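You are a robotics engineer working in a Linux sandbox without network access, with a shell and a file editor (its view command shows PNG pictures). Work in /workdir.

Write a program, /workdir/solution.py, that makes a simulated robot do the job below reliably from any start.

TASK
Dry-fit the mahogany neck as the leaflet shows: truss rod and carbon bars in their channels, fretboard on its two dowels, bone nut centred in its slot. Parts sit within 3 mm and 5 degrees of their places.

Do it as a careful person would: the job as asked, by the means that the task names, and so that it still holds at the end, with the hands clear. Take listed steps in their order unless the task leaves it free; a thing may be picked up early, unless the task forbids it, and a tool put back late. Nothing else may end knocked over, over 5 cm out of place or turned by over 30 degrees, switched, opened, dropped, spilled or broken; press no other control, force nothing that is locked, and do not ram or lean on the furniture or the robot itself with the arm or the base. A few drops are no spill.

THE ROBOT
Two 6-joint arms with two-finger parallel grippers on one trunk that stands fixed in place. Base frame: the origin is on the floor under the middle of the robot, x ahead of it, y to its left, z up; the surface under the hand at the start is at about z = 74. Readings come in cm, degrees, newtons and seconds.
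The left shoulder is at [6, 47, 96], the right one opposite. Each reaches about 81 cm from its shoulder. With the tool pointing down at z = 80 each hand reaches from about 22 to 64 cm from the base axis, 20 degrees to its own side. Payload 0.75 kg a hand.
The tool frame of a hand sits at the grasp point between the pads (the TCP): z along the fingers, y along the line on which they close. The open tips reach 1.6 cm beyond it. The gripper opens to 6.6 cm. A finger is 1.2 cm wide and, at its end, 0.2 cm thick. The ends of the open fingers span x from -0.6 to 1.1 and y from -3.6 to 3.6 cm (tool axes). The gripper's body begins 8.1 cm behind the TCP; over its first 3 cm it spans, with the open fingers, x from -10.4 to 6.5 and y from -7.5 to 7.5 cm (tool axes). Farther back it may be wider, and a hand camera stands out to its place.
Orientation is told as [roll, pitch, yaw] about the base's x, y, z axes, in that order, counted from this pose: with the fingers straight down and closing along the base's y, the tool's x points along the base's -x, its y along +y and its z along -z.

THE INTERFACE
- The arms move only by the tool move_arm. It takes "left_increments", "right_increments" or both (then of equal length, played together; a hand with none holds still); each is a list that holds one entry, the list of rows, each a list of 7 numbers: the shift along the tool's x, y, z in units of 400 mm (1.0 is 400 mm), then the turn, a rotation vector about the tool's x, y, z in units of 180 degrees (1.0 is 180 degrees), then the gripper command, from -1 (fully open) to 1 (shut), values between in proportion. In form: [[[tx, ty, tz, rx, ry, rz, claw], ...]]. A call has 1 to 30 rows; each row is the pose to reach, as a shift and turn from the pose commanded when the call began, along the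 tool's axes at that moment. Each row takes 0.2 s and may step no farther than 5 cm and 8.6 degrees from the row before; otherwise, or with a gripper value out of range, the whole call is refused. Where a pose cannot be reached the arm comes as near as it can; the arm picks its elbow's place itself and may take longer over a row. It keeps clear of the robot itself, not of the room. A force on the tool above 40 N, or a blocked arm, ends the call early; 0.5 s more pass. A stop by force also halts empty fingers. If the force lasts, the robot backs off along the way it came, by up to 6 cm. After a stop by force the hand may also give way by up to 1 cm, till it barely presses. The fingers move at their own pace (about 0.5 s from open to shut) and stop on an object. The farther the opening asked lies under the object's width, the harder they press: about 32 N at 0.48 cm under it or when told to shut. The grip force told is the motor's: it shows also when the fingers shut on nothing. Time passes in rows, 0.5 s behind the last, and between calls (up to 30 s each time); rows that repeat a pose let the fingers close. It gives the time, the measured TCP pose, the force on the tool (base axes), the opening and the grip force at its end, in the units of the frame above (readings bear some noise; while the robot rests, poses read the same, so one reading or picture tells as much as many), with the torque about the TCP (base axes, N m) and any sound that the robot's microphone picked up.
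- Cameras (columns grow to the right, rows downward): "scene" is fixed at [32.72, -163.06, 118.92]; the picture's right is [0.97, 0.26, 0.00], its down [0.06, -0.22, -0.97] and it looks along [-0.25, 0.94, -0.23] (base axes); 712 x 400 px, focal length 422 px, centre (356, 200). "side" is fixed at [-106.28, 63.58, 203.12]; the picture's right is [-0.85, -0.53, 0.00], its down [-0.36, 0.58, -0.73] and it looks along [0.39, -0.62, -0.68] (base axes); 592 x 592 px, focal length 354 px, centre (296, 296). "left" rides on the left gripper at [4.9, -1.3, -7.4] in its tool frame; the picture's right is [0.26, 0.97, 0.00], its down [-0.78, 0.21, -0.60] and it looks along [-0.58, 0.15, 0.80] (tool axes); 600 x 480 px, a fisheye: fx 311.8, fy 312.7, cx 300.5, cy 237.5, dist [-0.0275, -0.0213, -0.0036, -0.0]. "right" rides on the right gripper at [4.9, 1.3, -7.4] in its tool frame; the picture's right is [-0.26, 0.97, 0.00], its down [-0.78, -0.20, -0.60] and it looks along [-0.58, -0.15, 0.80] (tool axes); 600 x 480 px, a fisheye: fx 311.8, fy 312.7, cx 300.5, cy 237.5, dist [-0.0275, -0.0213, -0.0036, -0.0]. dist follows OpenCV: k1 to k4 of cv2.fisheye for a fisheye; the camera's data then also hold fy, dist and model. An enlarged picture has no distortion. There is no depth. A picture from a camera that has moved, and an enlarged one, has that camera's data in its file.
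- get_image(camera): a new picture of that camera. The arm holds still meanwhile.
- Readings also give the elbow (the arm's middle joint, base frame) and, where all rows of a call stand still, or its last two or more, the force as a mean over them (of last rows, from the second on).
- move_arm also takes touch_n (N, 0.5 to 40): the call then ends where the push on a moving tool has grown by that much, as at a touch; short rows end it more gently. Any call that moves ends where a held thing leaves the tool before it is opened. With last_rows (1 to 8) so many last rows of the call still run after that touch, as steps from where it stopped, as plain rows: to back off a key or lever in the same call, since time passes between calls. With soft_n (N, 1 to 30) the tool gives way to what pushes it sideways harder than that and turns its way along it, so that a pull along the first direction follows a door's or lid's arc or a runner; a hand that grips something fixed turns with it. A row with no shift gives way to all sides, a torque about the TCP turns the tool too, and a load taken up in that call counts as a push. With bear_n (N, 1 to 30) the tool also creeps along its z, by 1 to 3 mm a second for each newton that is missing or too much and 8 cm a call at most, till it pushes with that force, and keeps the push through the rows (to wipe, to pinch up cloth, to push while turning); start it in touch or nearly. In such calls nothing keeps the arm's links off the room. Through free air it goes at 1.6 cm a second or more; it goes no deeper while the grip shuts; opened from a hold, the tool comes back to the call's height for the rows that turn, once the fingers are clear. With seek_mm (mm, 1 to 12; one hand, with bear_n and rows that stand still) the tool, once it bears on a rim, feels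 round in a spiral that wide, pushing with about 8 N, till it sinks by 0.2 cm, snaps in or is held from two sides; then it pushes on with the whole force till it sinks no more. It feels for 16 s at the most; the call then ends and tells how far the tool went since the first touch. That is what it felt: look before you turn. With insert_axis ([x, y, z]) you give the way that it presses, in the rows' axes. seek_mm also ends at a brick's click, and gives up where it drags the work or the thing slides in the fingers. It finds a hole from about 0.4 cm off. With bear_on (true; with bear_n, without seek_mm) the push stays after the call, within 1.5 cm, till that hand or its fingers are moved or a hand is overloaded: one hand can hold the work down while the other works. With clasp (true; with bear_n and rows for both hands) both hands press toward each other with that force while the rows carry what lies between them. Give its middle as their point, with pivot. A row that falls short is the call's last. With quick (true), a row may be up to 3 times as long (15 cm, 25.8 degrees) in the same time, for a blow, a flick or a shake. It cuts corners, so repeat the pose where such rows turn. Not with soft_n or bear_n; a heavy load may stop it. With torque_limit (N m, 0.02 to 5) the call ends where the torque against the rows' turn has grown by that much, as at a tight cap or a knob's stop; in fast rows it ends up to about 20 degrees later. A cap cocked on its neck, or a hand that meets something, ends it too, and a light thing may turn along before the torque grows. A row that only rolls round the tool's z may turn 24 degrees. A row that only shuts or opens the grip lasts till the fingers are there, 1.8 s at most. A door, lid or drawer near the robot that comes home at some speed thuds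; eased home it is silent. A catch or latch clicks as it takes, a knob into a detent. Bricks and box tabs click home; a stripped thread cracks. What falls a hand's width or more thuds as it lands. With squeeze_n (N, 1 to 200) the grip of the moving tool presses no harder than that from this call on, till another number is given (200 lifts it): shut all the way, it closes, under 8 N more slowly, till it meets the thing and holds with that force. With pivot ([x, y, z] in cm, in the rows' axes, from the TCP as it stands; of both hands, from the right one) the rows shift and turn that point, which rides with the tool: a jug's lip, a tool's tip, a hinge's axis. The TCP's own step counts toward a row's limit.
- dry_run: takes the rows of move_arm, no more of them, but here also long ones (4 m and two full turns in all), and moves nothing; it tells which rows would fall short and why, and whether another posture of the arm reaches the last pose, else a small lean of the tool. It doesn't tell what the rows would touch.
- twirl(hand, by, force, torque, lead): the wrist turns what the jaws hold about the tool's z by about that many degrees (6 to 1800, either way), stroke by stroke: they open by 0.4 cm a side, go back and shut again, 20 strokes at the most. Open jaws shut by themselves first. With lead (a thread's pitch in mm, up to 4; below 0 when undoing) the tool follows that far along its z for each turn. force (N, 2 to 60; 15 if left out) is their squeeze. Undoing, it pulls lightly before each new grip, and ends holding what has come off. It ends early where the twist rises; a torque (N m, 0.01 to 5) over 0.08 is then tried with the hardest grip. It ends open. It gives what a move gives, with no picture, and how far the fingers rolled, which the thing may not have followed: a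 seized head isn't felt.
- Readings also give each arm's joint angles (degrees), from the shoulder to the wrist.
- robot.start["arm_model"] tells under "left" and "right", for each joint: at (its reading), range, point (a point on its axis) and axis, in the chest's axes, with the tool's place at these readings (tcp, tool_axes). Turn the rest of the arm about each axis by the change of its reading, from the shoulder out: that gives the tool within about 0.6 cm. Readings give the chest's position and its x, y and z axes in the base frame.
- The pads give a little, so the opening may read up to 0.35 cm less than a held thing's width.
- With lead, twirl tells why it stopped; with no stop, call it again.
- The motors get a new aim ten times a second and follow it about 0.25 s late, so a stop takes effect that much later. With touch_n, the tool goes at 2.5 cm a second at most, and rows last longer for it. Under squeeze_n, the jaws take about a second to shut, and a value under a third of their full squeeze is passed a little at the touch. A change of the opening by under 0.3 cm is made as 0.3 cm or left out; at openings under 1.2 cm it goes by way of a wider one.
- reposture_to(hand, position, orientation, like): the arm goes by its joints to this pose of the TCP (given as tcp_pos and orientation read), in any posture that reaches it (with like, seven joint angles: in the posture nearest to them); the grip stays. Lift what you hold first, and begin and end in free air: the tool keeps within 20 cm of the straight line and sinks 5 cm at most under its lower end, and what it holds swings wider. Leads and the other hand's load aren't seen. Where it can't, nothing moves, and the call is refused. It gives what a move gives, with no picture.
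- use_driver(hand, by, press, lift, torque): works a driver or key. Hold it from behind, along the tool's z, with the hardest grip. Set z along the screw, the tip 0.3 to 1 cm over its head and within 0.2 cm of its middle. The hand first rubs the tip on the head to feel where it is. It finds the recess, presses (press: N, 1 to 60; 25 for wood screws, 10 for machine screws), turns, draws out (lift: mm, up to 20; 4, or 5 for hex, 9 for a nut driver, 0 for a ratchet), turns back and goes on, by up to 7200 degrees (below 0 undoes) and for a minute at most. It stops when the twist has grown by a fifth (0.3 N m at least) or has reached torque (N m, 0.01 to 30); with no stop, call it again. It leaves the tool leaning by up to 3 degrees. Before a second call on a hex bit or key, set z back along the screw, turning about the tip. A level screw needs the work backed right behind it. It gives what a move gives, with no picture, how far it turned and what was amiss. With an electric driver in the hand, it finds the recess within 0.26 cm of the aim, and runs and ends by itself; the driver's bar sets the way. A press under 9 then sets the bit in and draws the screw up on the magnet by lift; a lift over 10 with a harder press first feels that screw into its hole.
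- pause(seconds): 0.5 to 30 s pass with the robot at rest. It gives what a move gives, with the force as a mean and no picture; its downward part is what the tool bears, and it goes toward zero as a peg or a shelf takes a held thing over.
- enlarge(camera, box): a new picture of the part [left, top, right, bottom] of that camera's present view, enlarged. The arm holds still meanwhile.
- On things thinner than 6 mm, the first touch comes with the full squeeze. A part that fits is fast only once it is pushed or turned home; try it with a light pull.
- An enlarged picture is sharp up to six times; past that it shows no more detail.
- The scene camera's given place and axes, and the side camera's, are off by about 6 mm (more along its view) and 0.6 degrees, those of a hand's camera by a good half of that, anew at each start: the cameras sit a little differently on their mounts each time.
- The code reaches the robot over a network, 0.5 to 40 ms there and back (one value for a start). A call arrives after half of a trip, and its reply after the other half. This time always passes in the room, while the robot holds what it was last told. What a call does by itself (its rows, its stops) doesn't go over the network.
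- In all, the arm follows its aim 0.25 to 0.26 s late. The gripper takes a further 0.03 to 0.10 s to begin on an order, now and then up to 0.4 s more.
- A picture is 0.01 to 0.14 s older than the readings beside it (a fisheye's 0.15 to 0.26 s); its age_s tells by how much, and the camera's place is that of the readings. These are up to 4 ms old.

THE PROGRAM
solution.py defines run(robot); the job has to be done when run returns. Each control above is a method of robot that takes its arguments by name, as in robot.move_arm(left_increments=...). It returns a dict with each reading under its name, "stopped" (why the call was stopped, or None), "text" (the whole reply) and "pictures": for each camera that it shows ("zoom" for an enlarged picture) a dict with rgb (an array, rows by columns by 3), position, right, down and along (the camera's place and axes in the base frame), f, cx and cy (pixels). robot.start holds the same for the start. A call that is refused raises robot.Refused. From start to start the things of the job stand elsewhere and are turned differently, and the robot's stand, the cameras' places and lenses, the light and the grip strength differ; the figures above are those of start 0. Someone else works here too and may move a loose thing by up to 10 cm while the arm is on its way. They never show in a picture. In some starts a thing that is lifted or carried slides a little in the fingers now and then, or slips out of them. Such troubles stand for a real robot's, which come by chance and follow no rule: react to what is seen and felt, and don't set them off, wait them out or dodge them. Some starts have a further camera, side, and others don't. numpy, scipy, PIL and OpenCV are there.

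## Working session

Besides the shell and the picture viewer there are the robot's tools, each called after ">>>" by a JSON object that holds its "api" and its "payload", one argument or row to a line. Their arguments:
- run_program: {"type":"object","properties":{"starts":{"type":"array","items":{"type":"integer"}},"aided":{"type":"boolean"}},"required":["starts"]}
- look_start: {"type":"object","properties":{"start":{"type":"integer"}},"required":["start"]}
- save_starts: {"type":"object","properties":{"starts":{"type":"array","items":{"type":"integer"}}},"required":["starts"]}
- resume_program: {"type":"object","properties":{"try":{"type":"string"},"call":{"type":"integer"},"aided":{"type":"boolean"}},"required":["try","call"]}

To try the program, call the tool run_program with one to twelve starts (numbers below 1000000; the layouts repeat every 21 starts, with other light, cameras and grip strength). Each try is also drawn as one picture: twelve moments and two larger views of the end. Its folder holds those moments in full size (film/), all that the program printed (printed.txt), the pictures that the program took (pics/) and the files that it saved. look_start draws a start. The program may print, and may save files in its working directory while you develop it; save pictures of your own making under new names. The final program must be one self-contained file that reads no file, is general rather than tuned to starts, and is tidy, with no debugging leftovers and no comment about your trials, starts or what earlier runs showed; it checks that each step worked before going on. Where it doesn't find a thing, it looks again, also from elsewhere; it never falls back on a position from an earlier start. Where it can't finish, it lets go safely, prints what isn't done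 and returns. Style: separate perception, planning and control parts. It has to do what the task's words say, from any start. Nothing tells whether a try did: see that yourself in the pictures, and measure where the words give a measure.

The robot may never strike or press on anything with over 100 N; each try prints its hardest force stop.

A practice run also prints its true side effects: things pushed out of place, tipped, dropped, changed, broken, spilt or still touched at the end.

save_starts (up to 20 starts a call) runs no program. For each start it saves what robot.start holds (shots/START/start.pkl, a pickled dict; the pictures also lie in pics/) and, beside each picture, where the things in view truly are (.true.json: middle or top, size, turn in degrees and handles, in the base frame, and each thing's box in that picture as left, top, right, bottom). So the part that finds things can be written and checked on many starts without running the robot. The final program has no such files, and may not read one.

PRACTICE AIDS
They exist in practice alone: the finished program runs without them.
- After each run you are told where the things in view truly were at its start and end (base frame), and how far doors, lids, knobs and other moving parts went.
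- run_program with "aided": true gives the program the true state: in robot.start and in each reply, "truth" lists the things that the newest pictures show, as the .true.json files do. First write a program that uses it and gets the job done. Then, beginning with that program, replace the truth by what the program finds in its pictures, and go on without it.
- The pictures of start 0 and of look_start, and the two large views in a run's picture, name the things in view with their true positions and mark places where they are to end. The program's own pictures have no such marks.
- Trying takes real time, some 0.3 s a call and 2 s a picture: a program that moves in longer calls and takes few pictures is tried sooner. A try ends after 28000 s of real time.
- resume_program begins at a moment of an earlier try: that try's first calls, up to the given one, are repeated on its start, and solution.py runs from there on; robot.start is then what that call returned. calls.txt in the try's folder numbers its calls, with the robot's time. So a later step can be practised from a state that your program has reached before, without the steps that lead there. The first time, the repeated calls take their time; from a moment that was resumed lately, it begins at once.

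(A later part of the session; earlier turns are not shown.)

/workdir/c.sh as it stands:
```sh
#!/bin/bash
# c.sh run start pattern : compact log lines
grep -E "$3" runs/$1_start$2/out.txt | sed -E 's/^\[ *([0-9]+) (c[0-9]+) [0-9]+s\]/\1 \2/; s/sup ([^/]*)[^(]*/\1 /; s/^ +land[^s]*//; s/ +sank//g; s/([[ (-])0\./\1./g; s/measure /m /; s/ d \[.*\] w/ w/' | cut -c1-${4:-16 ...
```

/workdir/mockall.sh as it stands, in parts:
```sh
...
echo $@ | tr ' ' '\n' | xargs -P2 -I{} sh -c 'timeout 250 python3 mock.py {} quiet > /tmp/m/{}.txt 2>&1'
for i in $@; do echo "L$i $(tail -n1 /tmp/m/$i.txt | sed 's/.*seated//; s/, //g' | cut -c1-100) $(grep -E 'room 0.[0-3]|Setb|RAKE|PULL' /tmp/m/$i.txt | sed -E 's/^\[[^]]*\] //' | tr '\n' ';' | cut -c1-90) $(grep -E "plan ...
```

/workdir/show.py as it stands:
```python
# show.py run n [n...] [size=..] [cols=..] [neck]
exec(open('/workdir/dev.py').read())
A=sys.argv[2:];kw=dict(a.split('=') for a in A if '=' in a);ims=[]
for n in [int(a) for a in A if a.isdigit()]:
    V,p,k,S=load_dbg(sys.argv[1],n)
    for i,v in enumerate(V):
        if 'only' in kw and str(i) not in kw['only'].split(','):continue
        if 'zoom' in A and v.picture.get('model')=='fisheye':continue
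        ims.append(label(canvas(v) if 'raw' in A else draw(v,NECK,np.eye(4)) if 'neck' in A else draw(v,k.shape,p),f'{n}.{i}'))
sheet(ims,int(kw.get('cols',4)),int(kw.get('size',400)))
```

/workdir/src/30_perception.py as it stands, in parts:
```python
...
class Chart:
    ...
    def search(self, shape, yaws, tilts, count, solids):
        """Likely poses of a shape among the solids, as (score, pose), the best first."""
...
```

```bash
cd /workdir; for s in 85 86 87 89 94 96 100 102; do echo "$s: $(./c.sh 038 $s 'plan nut|\] room 0.[0-4]|\] room -|inside' | awk '/plan nut/{n++} n>=1' | sed -E 's/^[0-9]+ c[0-9]+ //; s/plan nut //; s/ tip .* z / /; s/ q .*//; s/inside/i/' | tr '\n' ';' | cut -c1-260)"; done; ./c.sh 038 104 'plan nut|measure nut|room|inside|sank|Setb' 130 | awk '/plan nut/{n++} n>=1' | head -42
```

```text
85: left cost 2.9 [.13 -.34 -.93] y [.99 0 .14];left cost .8 [0 0 -1] y [1 0 0];room .09;i .18;
86: right cost 3.8 [0 -.71 -.71] y [1 0 0];room .06;left cost 3.4 [.05 .71 -.71] y [1 0 .07];room .24;i .23;
87: right cost 1.5 [0 -.5 -.87] y [1 0 0];room .24;i .21;i .25;i .19;i .25;i .28;i .22;i .16;right cost 1.1 [0 .34 -.94] y [1 0 0];room .21;i .24;i .27;
89: right cost .4 [0 -.17 -.98] y [1 0 0];left cost 3.4 [.05 .71 -.71] y [1 0 .07];room .21;i .05;i .22;i .2;
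94: left cost 1.7 [.07 .34 -.94] y [1 0 .07];room .03;right cost 1.3 [0 .34 -.94] y [1 0 0];room .18;i .26;
96: right cost .4 [0 .17 -.98] y [1 0 0];i 1.01;i 1.05;left cost 1.7 [.07 .34 -.94] y [1 0 .07];room .18;i .28;
100: left cost 5.1 [-.18 -.5 -.85] y [.98 0 -.21];right cost 1.9 [0 -.62 -.79] y [1 0 0];room .27;i .22;
102: right cost 2.8 [.05 .71 -.71] y [1 0 .07];room -.06;right cost 2.8 [.05 .71 -.71] y [1 0 .07];room .24;i .2;i .15;i .18;
224 c779 plan nut left cost 2.9 tip [-.08 -.36 .53] z [.06 .5 -.86] y [1 0 .07] q [-41 55 64 -14 90 -25] [-58 67 35 27 62 114] to 
228 c792 m nut .89 (-13.13 34.38 .63) y80.7 p0.5 r-3.4 w 3.30 T[-13.1 34.3 .6] y260 t0
233 c814 m nut .88 (-.13 15.70 4.77) y-89.5 p-1.1 r-2.3 w .37 T[-.1 15.7 4.8] y90 t4
234 c814 room .03
Setback: the nut is gripped too low.
238 c827 m nut .77 (-19.84 12.14 2.51) y134.7 p-1.3 r0.1 w .37 T[-19.9 12.2 2.5] y-45 t1
262 c941 plan nut right cost 1.2 tip [0 .47 .45] z [0 .34 -.94] y [1 0 0] q [59 48 75 2 77 17] [51 51 64 -21 54 -115] to (.00 15.2
266 c953 m nut .91 (-19.95 11.87 .68) y135.5 p-.1 r6.1 w 3.28 T[-20 11.9 .6] y-45 t0
271 c976 m nut .61 (-.18 15.05 4.75) y-88.9 p0.5 r-2.3 w .37 T[-.2 15.1 4.7] y89 t4
272 c976 room .12
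276 c989 m nut .86 (-.13 15.20 3.94) y-91.8 p-.2 r-.3 w .37 T[-.2 15.4 3.9] y88 t0
278 c1001 inside .19
282 c1010 m nut .84 (-.28 15.05 3.42) y-90.3 p-1.1 r1.0 w .37 T[-.3 15.2 3.4] y90 t5
287 c1026 m nut .81 (-.03 15.28 4.24) y-90.2 p1.2 r1.4 w .37 T[-.1 15.4 4.2] y90 t5
289 c1043 inside .21
293 c1053 m nut .84 (-.48 15.08 3.46) y-90.1 p0.6 r2.2 w .37 T[-.5 15.2 3.5] y90 t6
298 c1070 m nut .79 (.02 15.34 4.30) y-89.1 p0.2 r-.0 w .37 T[0 15.5 4.3] y91 t3
300 c1089 inside .24
304 c1098 m nut .86 (-.32 15.09 3.46) y-89.3 p0.6 r0.1 w .37 T[-.4 15.3 3.4] y91 t2
309 c1113 m nut .82 (-.10 15.18 4.17) y-89.9 p0.7 r0.9 w .37 T[-.2 15.3 4.1] y90 t3
 0N[-.4 -.11 -.22]
311 c1132 inside .19
315 c1142 m nut .87 (-.39 15.11 3.47) y-89.9 p-.3 r1.2 w .37 T[-.4 15.3 3.5] y91 t3
320 c1157 m nut .81 (.05 15.32 4.29) y-89.6 p-.1 r-.3 w .37 T[0 15.5 4.3] y91 t2
322 c1169 inside .2
326 c1179 m nut .85 (-.37 15.10 3.47) y-89.3 p0.9 r0.8 w .37 T[-.4 15.3 3.5] y91 t3
331 c1195 m nut .81 (-.05 15.32 4.24) y-89.6 p-.1 r-.0 w .37 T[-.1 15.5 4.2] y91 t1
333 c1206 inside .2
337 c1216 m nut .78 (-.43 15.08 3.49) y-89.6 p1.1 r0.4 w .37 T[-.5 15.2 3.5] y90 t3
342 c1232 m nut .84 (-.09 15.28 4.20) y-89.9 p-.4 r-.3 w .37 T[-.1 15.5 4.2] y90 t1
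344 c1247 inside .23
348 c1257 m nut .78 (-.42 15.04 3.46) y-89.8 p0.1 r0.8 w .37 T[-.5 15.2 3.5] y90 t2
Setback: the nut does not go in.
353 c1272 m nut .56 (-20.04 12.01 2.41) y90.4 p-.0 r1.9 w .37 T[-20 11.9 2.3] y-89 t2
377 c1383 plan nut right cost 1.2 tip [0 .47 .45] z [0 .34 -.94] y [1 0 0] q [53 44 85 16 65 48] [51 50 65 -22 53 -114] to (.00 15
381 c1395 m nut .96 (-20.16 11.97 .75) y90.4 p0.1 r4.8 w 2.70 T[-20.1 12 .6] y-90 t0
386 c1419 m nut .61 (-.05 15.05 4.71) y-88.4 p1.2 r-.6 w .37 T[-.2 15.2 4.7] y90 t1
387 c1419 room .15
391 c1433 m nut .82 (-.25 15.34 4.16) y-91.7 p-.5 r-.1 w .37 T[-.3 15.4 4.1] y88 t1
393 c1449 inside .22
397 c1459 m nut .78 (-.34 15.10 3.47) y-89.8 p-.2 r1.0 w .37 T[-.4 15.2 3.4] y90 t4
402 c1474 m nut .80 (-.04 15.26 4.22) y-90.5 p-.1 r-.6 w .37 T[-.1 15.4 4.2] y89 t2
```

```bash
cd /workdir; python3 - <<'E'
import glob,re
for kind in('nut','dowel','carbon bar'):
  out=[]
  for f in sorted(glob.glob('runs/038_start*/out.txt')):
    L=[l for l in open(f) if '  look ' not in l];cur=None
    for i,l in enumerate(L):
        m=re.search(r'plan (.*?) (left|right) .* z \[(.*?)\]',l)
        if m:cur=m.groups()
        if 'gripped' in l and 'Setb' not in l and cur and cur[0]==kind:
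            nx=next((x for x in L[i+1:i+6] if 'measure' in x),None)
            pre=next(x for x in L[i::-1] if 'measure' in x)
            if nx:
                d=re.search(r' d \[(.*?)\]\[(.*?)\]',nx).groups();z=re.search(r'\((.*?)\)',pre).group(1).split()[2]
                land=L[i-1].split('land')[-1].split()[-1]
                out.append(f"{f[14:17].strip('/')}{cur[1][0]} t{cur[2].split()[2]} z{z} l{land} dz{d[0].split()[2]}".replace('0.','.'))
  print(kind,'; '.join(out))
E
```

```text
nut 100l t-.85 z.66 l6/6 dz.12; 100r t-.79 z.67 l4/-3 dz-.05; 102r t-.71 z1.35 l9/5 dz.17; 102r t-.71 z1.31 l5/2 dz.02; 104l t-.86 z.63 l1/-4 dz.16; 104r t-.94 z.68 l8/-4 dz.13; 104r t-.94 z.75 l8/-5 dz.16; 85l t-.93 z.60 l4/-4 dz-.18; 85l t-1 z.68 l8/1 dz.08; 86r t-.71 z.64 l3/5 dz-.03; 86l t-.71 z.64 l8/-5 dz.07; 87r t-.87 z.68 l9/-4 dz-.02; 87r t-.94 z.79 l6/2 dz-.03; 89r t-.98 z1.48 l1/-3 dz.08; 89l t-.71 z.65 l3/-2 dz.05; 94l t-.94 z.67 l2/6 dz.14; 94r t-.94 z.73 l6/3 dz.09; 96r t-.98 z.65 l4/-4 dz.12; 96l t-.94 z.69 l5/-4 dz.01
dowel 100r t-1 z1.05 l8/5 dz.06; 100r t-.87 z1.10 l9/6 dz-.12; 101r t-.98 z.91 l9/-4 dz.17; 101l t-.71 z.92 l3/4 dz0; 102r t-.98 z1.06 l2/-3 dz.12; 102l t-.87 z.95 l3/-4 dz.1; 104r t-.98 z.94 l7/5 dz.06; 104r t-.87 z.91 l4/2 dz.06; 85l t-.98 z1.13 l4/5 dz-.24; 85l t-1 z1.04 l6/4 dz.01; 85r t-.79 z.92 l10/6 dz.1; 86l t-.71 z.96 l4/-3 dz.04; 86r t-.64 z.94 l4/5 dz-.01; 87r t-.98 z.93 l6/2 dz.11; 87r t-.87 z.89 l4/6 dz-.04; 89r t-.79 z.91 l8/6 dz-.01; 89l t-.71 z1.04 l7/-4 dz.04; 90l t-1 z.89 l6/-3 dz.08; 90r t-.71 z.96 l10/7 dz.21; 94r t-1 z.92 l7/3 dz.3; 94l t-.87 z.93 l6/-3 dz.05; 95l t-.79 z.97 l7/2 dz.02; 95l t-.79 z.92 l6/5 dz.06; 95r t-1 z.84 l5/-5 dz.2; 96r t-1 z.98 l6/-2 dz.06; 96r t-.94 z.89 l11/-5 dz0
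carbon bar 100r t-1 z1.70 l4/-3 dz.15; 100r t-1 z1.71 l8/-2 dz.05; 101r t-1 z1.72 l5/-2 dz.22; 101r t-1 z1.72 l5/-1 dz.19; 102r t-1 z1.73 l6/-3 dz.02; 102r t-1 z1.71 l8/-1 dz.03; 104r t-1 z1.63 l5/1 dz.13; 104r t-1 z1.76 l3/4 dz.03; 85r t-.94 z1.73 l9/5 dz.01; 85r t-.94 z1.77 l6/2 dz.04; 86r t-1 z1.70 l4/-2 dz.13; 86r t-1 z1.73 l7/4 dz.27; 87r t-1 z1.71 l4/-2 dz.16; 87r t-1 z1.74 l7/4 dz.17; 89r t-1 z1.74 l7/1 dz.05; 89r t-1 z1.73 l4/-1 dz.08; 90r t-.94 z1.80 l6/-4 dz.18; 90r t-.94 z1.78 l5/-2 dz.26; 90r t-.94 z1.84 l8/-3 dz.15; 94r t-1 z1.80 l3/5 dz.05; 94r t-1 z1.73 l5/-4 dz.22; 95r t-1 z1.70 l3/3 dz.4; 95r t-1 z1.68 l9/1 dz.16; 95r t-1 z1.73 l7/6 dz.08; 96r t-1 z1.69 l3/5 dz.12; 96r t-1 z1.72 l7/-2 dz.23
```

```bash
cd /workdir; ls runs/038_start95 | head; sed -n 280,283p runs/038_start95/calls.txt | cut -c1-300; ./c.sh 038 95 'plan|measure (dowel|fret)|found dowel|inside|Setb|OFFS' 150 | awk '/plan dowel/{n++} n>=1' | head -48
```

```text
calls.txt
dbg
film
film.png
out.txt
pics
printed.txt
solution.py
280 376.7 s get_image
281 376.7 s enlarge
282 377.0 s get_image
283 377.1 s enlarge
325 c1082 plan dowel left cost 1.3 tip [0 -.2 .46] z [0 -.62 -.79] y [1 0 0] q [-62 37 105 51 49 -121] [-52 60 52 11 32 -18] to (1.25 13.15 2.80) y50.
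329 c1095 m dowel .90 (-11.87 34.70 .97) y108.2 p0.9 r0.2 w 3.40 T[-11.8 34.7 .9] y55 t0
334 c1122 m dowel .97 (1.16 13.33 4.67) y49.7 p2.1 r-.2 w .45 T[1.1 13.4 4.6] y-1 t1
339 c1139 m dowel .92 (1.35 13.26 4.39) y49.7 p-1.8 r0.8 w .45 T[1.3 13.3 4.4] y-1 t3
341 c1153 inside .9
345 c1167 m dowel .69 (1.20 13.17 2.72) y49.4 p-3.6 r-1.6 w 1.57 T[1.6 12.8 3.4] y-42 t90
346 c1167 OFFSETS [0 .01 -.07] [-.11 .04 -.08]
347 c1167 plan dowel left cost 2.6 tip [0 .24 -.31] z [0 -.62 -.79] y [1 0 0] q [-40 63 50 -43 77 115] [-74 53 72 45 42 -84] to (-17.00 12.00 .90) y70
351 c1178 m dowel .88 (-9.76 20.87 .92) y-47.6 p0.2 r0.4 w 1.57 T[-9.7 20.8 .9] y6 t0
356 c1199 m dowel .97 (-16.94 12.02 2.96) y69.6 p-.0 r-.2 w .48 T[-16.9 12 2.9] y119 t1
357 c1207 plan dowel right cost .2 tip [0 0 .3] z [0 0 -1] y [1 0 0] q [57 38 92 0 50 97] [-3 32 98 -1 50 -3] to (1.25 -29.21 2.80) y90.0
361 c1223 m dowel .79 (-16.95 11.85 .84) y51.8 p0.6 r0.0 w 2.81 T[-16.9 11.9 .9] y118 t0
366 c1243 m dowel .97 (.89 -28.98 5.47) y89.9 p-1.3 r-1.1 w .46 T[.9 -29 5.4] y158 t1
371 c1256 m dowel .75 (1.11 -29.23 4.63) y89.9 p0.0 r-.6 w .46 T[1.1 -29.2 4.6] y158 t1
373 c1269 inside .93
377 c1281 m dowel .92 (1.32 -29.21 3.09) y90.0 p0.3 r0.8 w 1.57 T[1.3 -29.2 3.1] y160 t1
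378 c1281 OFFSETS [.06 -.01 .29] [.07 .02 .29]
383 c1306 m dowel .98 (1.29 -29.17 2.79) y89.1 p0.0 r1.9 w 1.99 T[1.3 -29.1 2.8] y160 t3
384 c1306 OFFSETS [.04 .01 -.01] [.04 .07 -.01]
385 c1306 plan fretboard right cost .4 tip [0 0 -.2] z [0 0 -1] y [1 0 0] q [15 56 55 0 70 105] [23 35 93 0 52 114] to (.00 -8.54 3.40) y-.0
389 c1321 m fretboard .95 (11.90 -11.71 1.72) y0.2 p-.1 r-.1 w 6.60 T[11.9 -11.7 1.7] y0 t0
394 c1343 m fretboard .93 (-.67 -8.49 5.42) y0.4 p-1.3 r0.1 w 4.99 T[-.6 -8.5 5.4] y0 t1
398 c1361 m fretboard .94 (-.12 -8.48 4.58) y-.1 p-.8 r-.6 w 4.99 T[-.1 -8.5 4.6] y0 t1
403 c1380 m fretboard .93 (-.08 -8.28 3.96) y-.1 p-.0 r-1.1 w 4.99 T[0 -8.3 3.9] y0 t1
404 c1380 OFFSETS [-.04 .26 .57] [-.11 .26 .6] [-.08 .26 .51]
408 c1398 m fretboard .93 (-.20 -8.51 4.74) y-.0 p-.5 r-.8 w 4.99 T[-.2 -8.5 4.7] y0 t1
413 c1424 m fretboard .93 (-.10 -8.29 3.97) y-.1 p-.0 r-1.1 w 4.99 T[-.1 -8.3 3.9] y0 t1
414 c1424 OFFSETS [-.05 .25 .59] [-.14 .25 .6] [-.1 .25 .53]
418 c1442 m fretboard .92 (-.14 -8.47 4.61) y0.1 p-.1 r-1.4 w 4.99 T[-.1 -8.5 4.6] y0 t1
423 c1463 m fretboard .92 (-.09 -8.41 3.72) y0.2 p0.7 r-1.3 w 4.99 T[-.1 -8.5 3.7] y0 t1
424 c1463 OFFSETS [-.16 .14 .61] [-.01 .14 .1] [-.08 .13 .26]
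428 c1476 m fretboard .92 (.02 -8.37 3.70) y-.0 p0.6 r-1.5 w 4.99 T[.1 -8.4 3.7] y0 t1
429 c1476 OFFSETS [.04 .17 .57] [.02 .17 .11] [.03 .18 .24]
433 c1489 m fretboard .91 (.23 -8.25 3.77) y-.3 p0.8 r-1.1 w 4.99 T[.3 -8.4 3.7] y0 t1
434 c1489 OFFSETS [.37 .28 .68] [.11 .29 .13] [.24 .31 .32]
438 c1508 m fretboard .92 (-.10 -8.67 4.47) y-.1 p-.5 r-1.6 w 4.99 T[-.1 -8.7 4.4] y0 t2
443 c1527 m fretboard .92 (-.15 -8.28 3.95) y-.1 p-.1 r-2.0 w 4.99 T[-.1 -8.3 3.9] y0 t2
444 c1527 OFFSETS [-.1 .26 .57] [-.18 .26 .62] [-.14 .26 .46]
448 c1545 m fretboard .92 (-.16 -8.35 4.81) y-.2 p-.5 r0.1 w 4.99 T[-.1 -8.4 4.8] y0 t1
453 c1563 m fretboard .92 (-.17 -8.44 3.82) y0.3 p0.4 r-.4 w 4.99 T[-.1 -8.4 3.8] y0 t0
454 c1563 OFFSETS [-.27 .11 .58] [-.07 .11 .27] [-.17 .09 .4]
458 c1576 m fretboard .89 (.05 -8.37 3.74) y-.0 p0.7 r-.6 w 4.98 T[.1 -8.4 3.7] y0 t1
459 c1576 OFFSETS [.05 .18 .63] [.04 .18 .08] [.05 .18 .31]
463 c1589 m fretboard .90 (.13 -8.40 3.72) y-.2 p0.7 r-.6 w 4.99 T[.2 -8.4 3.7] y0 t1
464 c1589 OFFSETS [.21 .13 .6] [.07 .14 .08] [.14 .15 .29]
468 c1602 m fretboard .91 (.22 -8.37 3.72) y-.4 p0.7 r-.6 w 4.99 T[.3 -8.4 3.7] y0 t1
469 c1602 OFFSETS [.36 .16 .61] [.09 .17 .07] [.22 .19 .29]
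473 c1619 m fretboard .92 (-.23 -8.47 4.53) y0.1 p-.2 r-1.6 w 4.99 T[-.2 -8.5 4.5] y0 t1
```

```bash
cd /workdir; export OPENBLAS_NUM_THREADS=1; python3 show.py 038_start95 345 383 zoom cols=3 size=260; grep -n "def black_share" -A32 src/30_perception.py; grep -hE 'measure dowel.* w (1\.[45]|1\.9|2\.0)' runs/03[678]_start*/out.txt | grep -E '\(1\.[0-9]+ (13|-29)' | sed -E 's/.*sup ([0-9.]+)\/([0-9]+) x ([0-9.]+).* t([0-9]+).*/\1\/\3\/t\4/; s/0\./\./g' | sort | tr '\n' ' ' | cut -c1-700
```

```text
357:def black_share(views, points):
358-    """The share of the points that are not seen to be coloured: on average over the sharp views, and in all of them at once."""
359-    seen, coloured = [], []
360-    for view in views:
361-        colour = log_colour(view.colours(view.pixels(points)[None]))[0]
362-        seen.append(view.shows(points, beyond=4) & (norm(points - view.eye) < 0.06 * view.focal))
363-        coloured.append(seen[-1] & (abs(colour[:, 2] - colour[:, 0]) > 0.33))
364-    return 1 - np.sum(coloured) / np.sum(seen) if np.any(seen) else 0.0, 1 - np.any(coloured, axis=0).mean()
365-
366-
367-def lies_flush(views, goal, within):
368-    """Tells whether a carbon bar fills its channel with neither end higher than so much.
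369-
370-    Its edges are no guide there, since they cannot be told from the many other edges along the neck.
371-    """
372-    top = BAR.size[2] / 2
373-    for ys in (np.arange(-17, -8.0, 0.5), np.arange(17, 8.0, -0.5)):
374-        face, above = (carry(goal, list(itertools.product(xs, ys, [z]))) for xs, z in (([0], top), ((-0.18, 0.18), top + within)))
375-        if black_share(views, face)[0] < 0.6 or black_share(views, above)[1] > 0.7:
376-            return False
377-    return True
378-
379-
380-def near_views(views, shape, place, count=12):
381-    """The views that show a shape most sharply."""
382-    points = carry(place, shape.wires[::max(1, len(shape.wires) // 40)])
383-    worth = [view.shows(points).mean() * view.focal / norm(view.eye - origin(place)) for view in views]
384-    return [views[i] for i in np.argsort(worth)[::-1][:count] if worth[i] > 0]
.69/.75/t90 .74/.71/t5 .78/.80/t0 .79/.87/t1 .79/.88/t0 .80/.81/t1 .84/.78/t0 .84/.83/t3 .84/.87/t0 .84/.97/t2 .85/.88/t3 .87/.83/t3 .87/.86/t1 .87/.92/t3 .88/.81/t1 .88/.92/t7 .88/.97/t3 .89/.92/t1 .90/1.00/t2 .90/1.00/t4 .91/.89/t3 .91/.94/t2 .91/.95/t5 .91/1.00/t3 .91/1.00/t5 .92/.94/t5 .92/1.00/t0 .92/1.00/t1 .92/1.00/t2 .92/1.00/t3 .93/.97/t1 .93/1.00/t0 .93/1.00/t3 .93/1.00/t4 .93/1.00/t4 .94/.92/t1 .94/.92/t4 .94/.97/t1 .94/1.00/t0 .94/1.00/t0 .94/1.00/t2 .94/1.00/t4 .95/.94/t2 .95/.97/t4 .95/1.00/t0 .95/1.00/t0 .95/1.00/t1 .95/1.00/t2 .95/1.00/t2 .96/.97/t1 .96/1.00/t0 .96/1.00/t0 .96/1.00/t1 .96/1.00/t1 .96/1.00/t2 .96/1.00/t4 .96/1.00/t6 .96/1.00/t8 .97/1.00/t0 .97/1.00/t0 .97/1.00
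```

View /workdir/v/a.png

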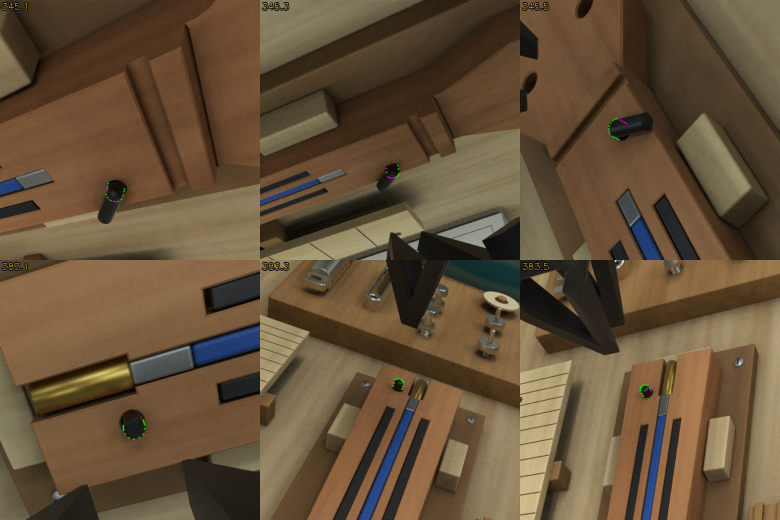

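```bash
cd /workdir; sed -n '/^\[339/,/^\[341/p' runs/038_start95/out.txt | grep sank | cut -c1-250; ./c.sh 038 90 'plan|measure (dowel|carbon)|found dowel|inside|Setb|HALT|gripped' 150 | awk '$1>=62' | grep -vE '^(1[0-7][0-9]) ' | cut -c1-170 | tail -24; echo; ./c.sh 038 101 'plan (dow|fret)|measure (dowel|fret)|inside|Setb|HALT|first|mount' 150 | tail -32
```

```text
   sank 0N[0.16 -0.21 -0.26]   sank 3N[0.04 -0.12 -0.33]   sank 3N[0.14 -0.21 -0.4]   sank 3N[-0.09 0.02 -1.17]
255 c958 found dowel (-7.63 15.48 .92) y44.0 p0.0 r0.5
260 c967 found dowel (-20.23 14.85 1.01) y85.7 p0.7 r0.2
261 c967 plan carbon bar right cost 1.3 tip [0 -3.53 .13] z [0 .34 -.94] y [1 0 0] q [52 34 102 21 30 123] [35 60 47 15 62 118] to (1.15 -8.56 2.80) y
265 c983 m carbon bar 1.00 (-19.78 -7.28 1.84) y-.4 p-.0 r-.2 w 3.30 T[-19.7 -7.2 1.7] y0 t0
266 c991 gripped .38 33N
270 c1004 m carbon bar .95 (1.90 -9.47 4.70) y-.4 p-2.9 r0.3 w .38 T[1.8 -9.4 4.7] y0 t3
274 c1020 m carbon bar .85 (.91 -8.95 4.20) y-.3 p-1.7 r-1.8 w .38 T[.8 -8.8 4.2] y0 t2
279 c1045 m carbon bar .86 (1.24 -8.79 3.68) y-.0 p-1.3 r-2.3 w .38 T[1.1 -8.7 3.6] y0 t2
284 c1061 m carbon bar .79 (1.00 -8.98 4.26) y-.5 p-1.2 r-.9 w .36 T[.9 -8.8 4.2] y0 t1
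289 c1095 m carbon bar .96 (1.16 -8.76 3.20) y-.1 p-.6 r-1.4 w .38 T[1.1 -8.7 3.2] y0 t1
294 c1107 m carbon bar .97 (1.20 -8.54 3.24) y-.2 p-.8 r-.9 w .38 T[1.2 -8.4 3.1] y0 t1
299 c1118 plan dowel left cost .2 tip [0 0 .3] z [0 0 -1] y [1 0 0] q [-36 40 89 1 49 100] [-32 53 58 1 66 -122] to (1.25 13.15 2.80) y180.0
303 c1131 m dowel .79 (-7.62 15.48 .89) y-45.8 p0.1 r-.0 w 2.79 T[-7.6 15.5 .9] y110 t0
304 c1138 gripped .45 33N
308 c1151 m dowel .79 (1.25 12.86 5.04) y-179.8 p-.3 r-.4 w .45 T[1.2 12.8 5.1] y-18 t0
313 c1165 m dowel .85 (1.20 13.28 4.72) y179.7 p0.8 r1.4 w .45 T[1.2 13.2 4.7] y-19 t2
315 c1177 inside 1.06
319 c1189 m dowel .95 (1.24 13.20 2.91) y178.8 p1.5 r0.4 w 1.56 T[1.2 13.2 2.9] y-18 t2
321 c1189 plan dowel right cost 2.4 tip [0 .18 .48] z [0 .71 -.71] y [1 0 0] q [72 66 49 -31 24 -141] [42 44 92 -68 49 -60] to (1.25 -29.21 2.80) y-12
325 c1204 m dowel .78 (-20.13 14.84 .96) y-32.3 p-.9 r0.3 w 3.41 T[-20.1 14.9 .9] y14 t0
326 c1228 gripped .45 33N
330 c1239 m dowel .49 (.05 -28.80 5.40) y-119.3 p-50.2 r-1.0 w .45 T[.4 -29 5.4] y-72 t1
Setback: the dowel is not where it should be.
334 c1253 m dowel .92 (-19.40 11.60 2.03) y-1.0 p-.5 r-.1 w .45 T[-19.4 11.7 1.9] y44 t1

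180 c579 plan dowel right cost .4 tip [0 -.17 .33] z [0 -.17 -.98] y [1 0 0] q [42 55 59 -4 54 -3] [2 42 80 4 48 -44] to (1.25 -29.21 2.80) y130.0
184 c593 m dowel .90 (-7.03 6.68 .91) y134.6 p0.7 r-.1 w 2.21 T[-7 6.7 .9] y215 t0
189 c615 m dowel .87 (.97 -29.29 5.52) y130.0 p-.7 r-.2 w .47 T[.9 -29.3 5.5] y208 t0
194 c628 m dowel .79 (1.09 -29.13 4.54) y130.3 p0.6 r0.7 w .47 T[1 -29.1 4.5] y208 t1
196 c640 inside .89
200 c652 m dowel .80 (1.30 -29.16 3.18) y130.5 p0.4 r2.0 w 1.57 T[1.3 -29.2 3.2] y207 t1
206 c677 m dowel .91 (1.25 -29.16 2.80) y130.7 p-1.6 r2.8 w 2.00 T[1.2 -29.2 2.8] y206 t3
208 c677 plan dowel left cost 2.2 tip [0 -.18 .48] z [0 -.71 -.71] y [1 0 0] q [-16 44 95 -68 48 122] [-42 66 44 3 26 -6] to (1.25 13.15 2.80) y50.0
212 c692 m dowel .92 (-9.26 34.54 .92) y-1.2 p0.1 r0.3 w 3.40 T[-9.2 34.4 .9] y154 t0
217 c719 m dowel .96 (1.13 13.29 4.82) y50.1 p2.3 r-.3 w .43 T[1.1 13.3 4.8] y206 t1
222 c737 m dowel .82 (1.40 13.35 4.62) y50.2 p-2.0 r0.4 w .43 T[1.4 13.3 4.6] y207 t3
224 c759 inside .86
228 c771 m dowel .62 (1.21 12.97 2.72) y50.3 p-2.8 r1.0 w 1.57 T[1.8 12.9 3.4] y166 t90
234 c801 m fretboard .86 (9.60 -3.33 1.75) y-1.2 p0.1 r0.3 w 6.59 T[9.6 -3.3 1.7] y-1 t0
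235 c801 plan fretboard right cost 3.4 tip [-.02 -9.53 -.77] z [.13 .34 -.93] y [.99 0 .14] q [13 66 40 15 61 95] [13 26 123 39 22 64] to (-14.26 -8.0
239 c816 m fretboard .91 (9.63 -3.33 1.64) y-1.4 p0.0 r0.6 w 6.59 T[9.6 -3.3 1.7] y-1 t0
241 c831 HALT right row 9 (right hand): the held thing left the tool; the commanded pose is now the meas [-3.1, -1.2, -.1] [] tip [-7.19 -16.08 6.2]
Setback: the right arm stopped: stopped in row 9 (right hand): the held thing left the tool; the commanded pose is now the measured one.
242 c841   first right n1 .44 
243 c846 mount [.04 -.18 .27][.2 .2 -.2] ((0, 0, 0), np.float64(1.0))
244 c847   first right n1 .35 
245 c852 mount [.05 -.18 .27][.2 .2 -.2] ((0, 0, 0), np.float64(.9772727272727273))
246 c853   first right n1 .33 
247 c858 mount [.05 -.18 .27][.2 .2 -.2] ((0, 0, 0), np.float64(1.0))
248 c859   first right n1 .36 
249 c864 mount [.04 -.18 .27][.2 .2 -.2] ((0, 0, 0), np.float64(1.0))
250 c865   first right n1 .35 
251 c870 mount [.04 -.18 .27][.2 .2 -.2] ((0, 0, 0), np.float64(1.0))
252 c871   first right n1 .42 
253 c876 mount [.04 -.18 .27][.2 .2 -.2] ((0, 0, 0), np.float64(1.0))
254 c877   first right n1 .20 
Setback: the neck was not found.
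```

```bash
cd /workdir; python3 - <<'E'
import glob,re
out=[]
for f in sorted(glob.glob('runs/03[78]_start*/out.txt')):
    L=[l for l in open(f) if '  look ' not in l];cur=None
    for i,l in enumerate(L):
        m=re.search(r'plan (.*?) (left|right) .* z \[(.*?)\]',l)
        if m:cur=m.groups()
        if '] inside' in l and cur[0]=='dowel':
            s=re.findall(r'sank (\d+)N\[\S+ \S+ (\S+)\]',L[i-1])
            out.append(f"{cur[1][0]}{abs(float(cur[2].split()[2]))*100:.0f}:"+' '.join(f"{-float(z)*10:.0f}"+("'" if int(n)>3 else '') for n,z in s))
print(' | '.join(sorted(out)))
E
export OPENBLAS_NUM_THREADS=1; python3 show.py 038_start90 330 zoom cols=3 size=260; grep -n "merit" -B2 -A3 src/30_perception.py | head -30; ./c.sh 038 90 'plan carbon|HALT|measure carbon|Setb' 200 | awk '$1>=200 && $1<=222'
```

```text
l100:5 5 5 6' 6' 7' 7' 11' 13' | l100:6 7 8 8 11' 13' | l71:1 2 4 10 | l71:3 6 9 | l71:4 5 6 6 6' 7' 8' 8' 11' 11' 11' | l71:4 6 6 6 7' 8' 8' 9' 10' 10' 12' | l71:6 6 8 8 11' | l71:9 10 | l79:3 3 4 12 | l79:4 4 4 5 5' 7' 8' 8' 11' | l87:11 | l87:12 | l87:5 5 6 8' 8' 10' 10' 11' | l98:5 5 6 7 7 7' 9' 11' 13' 14' | l98:5 6 6 7' 7' 7' 12' 14' | r100:10 | r100:2 2 | r100:2 6 8 8 8' 9' 10' 14' | r100:5 6 7 7 8' 10' 12' | r100:5 7 7 8 9' 10' 10' 14' | r100:6 8 8 8 10' 10' 11' | r100:8 13 | r100:8 9 10 11 12 | r100:8 9 9 11 | r64:4 5 5 6 7 7 8' 9' 9' | r64:6 6 7 7 9' 9' 12' | r71:5 6 7 7 10' | r79:12 | r79:4 4 5 5 6' 7' 8' 11' | r79:4 5 6 6 7' 8' 9' 10' | r79:5 6 7 8 9' 10' 10' 11' | r87:1 1 | r87:1 1 | r87:11 | r87:13 | r87:15 | r87:4 4 4 5' 6' 7' 8' 11' | r87:4 4 5 6' 7' 8' 9' 10' | r87:5 5 6 6 8' 8' 11' 11' | r87:6 6 8 8 8 10' 12' | r87:7 11 | r94:5 5 5 5' 7' 8' 8' 11' 12' | r98:11 | r98:12 | r98:13 | r98:4 4 5 5 6' 7' 8' 9' 10' 11' | r98:5 6 7 8 8' 10'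 11' | r98:6 7 7 8 11' 12' | r98:6 7 8 9 9 12' 14' | r98:6 8 8 8 10 10 12'
116-    peaks = (strength >= np.roll(strength, 1, 1)) & (strength > np.roll(strength, -1, 1)) & (strength > 0.07)
117-    peaks &= abs(offsets) <= span[:, None]
118:    merit = peaks * np.sqrt(abs(strength)) * np.exp(-(offsets / span[:, None]) ** 2)
119:    rows, best = np.arange(len(points))[:, None], merit.argmax(axis=1).clip(5, len(offsets) - 6)[:, None]
120-    window = best + np.arange(-4, 5)
121-    rise = gaussian_filter1d(profile, 1.0, axis=1, order=1)
122-    weight = np.maximum(dot(rise[rows, window], rise[rows, best]), 0) ** 2 + 1e-9
--
144-
145-    @property
146:    def merit(self):
147-        """Ranks fits to the same pictures: edges that fit count for it, the others against it."""
148-        return (self.support - 0.3) * self.count + 4 * (self.cross_support - 0.15) * self.cross_count
149-
204 c744 m carbon bar .80 (1.14 -9.00 4.60) y-.4 p-.6 r-.3 w .38 T[1.1 -8.9 4.5] y0 t1
208 c759 m carbon bar .84 (1.12 -8.96 4.33) y-.1 p-1.7 r-.2 w .38 T[1.1 -8.8 4.2] y0 t2
213 c785 m carbon bar .91 (1.20 -8.76 3.39) y0.3 p-.1 r0.1 w .38 T[1.1 -8.7 3.3] y0 t1
218 c809 m carbon bar .76 (1.13 -8.91 4.38) y0.4 p-1.6 r-.3 w .38 T[1 -8.8 4.3] y1 t2
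219 c823 HALT right  [-5.5, -4.0, 2.0] ['right hand out of reach, approached as far as the arm can'] tip [1.36 -12.24 6.3]
```

View /workdir/v/a.png

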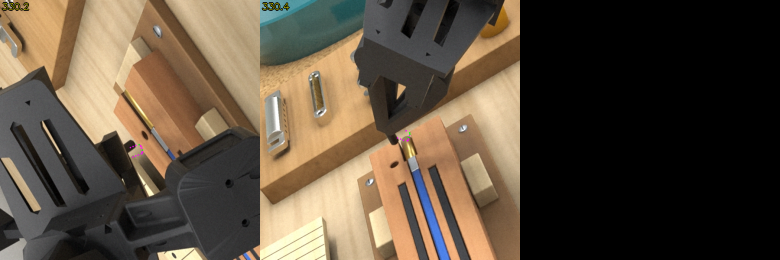

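```bash
cd /workdir; sed -n '/^\[218/,/^\[219/p' runs/038_start90/out.txt | cut -c1-250; grep -h "out of reach" runs/03[5678]_start*/out.txt | grep HALT | cut -c1-200 | head -5; ./c.sh 038 102 'plan fret|OFFSETS|Setb' 120 | awk '/plan fret/{n++} n>=1' | sed -E 's/^[0-9]+ c[0-9]+ OFFSETS//; s/\] \[[^]]*\]$/]/' | head -19 | tr '\n' ';'; echo;  ./c.sh 038 102 'measure dowel' 130 | tail -4; ./c.sh 038 100 'NOWAY|plan nut|measure nut|Setb' 230 | head -8
```

```text
[218 c809 1551s] measure carbon bar sup 0.76/317 x 0.73/30 (1.13 -8.91 4.38) y0.4 p-1.6 r-0.3 d [-0.06 -0.02 -0.01][0.9 -0.3 0.3] w 0.38 T[1 -8.8 4.3] y1 t2
      land 15/-31 34/-100 34/106 35/-71 35/107 11/-18 18/-20 14/-45 11/6 30/-103 26/111 11/-17 14/-46 40/110
[219 c823 1583s] HALT right  [-5.5, -4.0, 2.0] ['right hand out of reach, approached as far as the arm can'] tip [1.36 -12.24 6.3]
[192 c719 1688s] HALT right  [-20.4, -16.1, 7.9] ['right hand out of reach, approached as far as the arm can'] tip [1.54 -9.63 10.34]
[274 c1040 2278s] HALT right  [-16.5, -13.3, 4.4] ['right hand out of reach, approached as far as the arm can'] tip [0.51 -11.03 6.25]
[219 c823 1583s] HALT right  [-5.5, -4.0, 2.0] ['right hand out of reach, approached as far as the arm can'] tip [1.36 -12.24 6.3]
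176 c588 plan fretboard right cost .9 tip [0 .34 -.27] z [.05 .17 -.98] y [-1 0 -.05] q [15 62 44 10 68 -78] [24 41 83 1; [-.19 .32 .71] [-.1 .32 .86]; [-.17 .35 .69] [.01 .35 .76]; [-.05 .24 .68] [-.03 .24 .74]; [-.05 .14 .69] [-.17 .14 .79]; [-.1 .29 .7] [-.12 .29 .83]; [-.05 .4 .68] [-.02 .4 .78]; [-.1 .15 .7] [-.16 .15 .82];Setback: the fretboard does not go in.;285 c1038 plan fretboard right cost .2 tip [0 0 -.2] z [0 0 -1] y [1 0 0] q [38 32 102 0 44 125] [26 44 74 0 59 117] to ; [.02 .06 .14] [-.29 .06 .83]; [.03 .16 .11] [-.01 .16 .02]; [.03 .15 .08] [-.02 .15 .06];Setback: the nut is gripped too low.; [-.4 -.14 .12] [-.4 -.09 .09]; [.12 -.19 .36] [.12 -.17 .37]; [-.3 -.16 .08] [-.3 -.12 .15]; [-.32 -.14 .11] [-.32 -.12 .08]; [.06 -.14 .17] [.06 -.1 .15];
158 c531 m dowel .92 (-7.63 27.37 .95) y-55.8 p-.4 r0.4 w 1.64 T[-7.6 27.3 .9] y240 t0
163 c551 m dowel .95 (1.23 13.25 5.14) y39.2 p0.6 r0.0 w .46 T[1.2 13.3 5.1] y-25 t0
168 c565 m dowel .95 (1.29 13.24 4.57) y39.8 p-1.2 r0.0 w .48 T[1.3 13.2 4.5] y-31 t1
174 c588 m dowel .95 (1.30 13.11 2.88) y38.5 p-.7 r-1.0 w 1.56 T[1.2 13.1 2.9] y-29 t1
216 c715 plan nut left cost 5.1 tip [.23 -1.94 .53] z [-.18 -.5 -.85] y [.98 0 -.21] q [-35 65 44 -35 62 55] [-65 61 54 31 47 -88] to (-20.00 12.00 .60) y90.0
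220 c728 m nut .91 (-8.20 24.43 .66) y9.2 p-.3 r5.8 w 1.54 T[-8.1 24.4 .6] y189 t0
221 c743 NOWAY left q [-34.  67.  37. -37.  69.  51.] other [ 19. -28. 128.   1.  79.  19.] [[-67.0, 73.0, 25.0, 29.0, 73.0, -75.0]] [-18.62  12.     4.65]
Setback: there is no way for the left hand.
225 c756 m nut .79 (-20.10 12.28 2.64) y44.3 p0.1 r-.1 w .38 T[-20.1 12.4 2.6] y224 t1
249 c870 plan nut right cost 1.9 tip [0 -.4 .59] z [0 -.62 -.79] y [1 0 0] q [37 51 76 39 67 -120] [47 61 49 -38 48 66] to (.00 15.28 3.40) y90.0
253 c886 m nut .92 (-19.95 11.89 .67) y-135.4 p-.3 r0.1 w 3.25 T[-19.9 11.9 .6] y225 t0
258 c912 m nut .92 (-.30 15.43 4.29) y91.1 p0.9 r1.2 w .38 T[-.4 15.5 4.3] y91 t1
```

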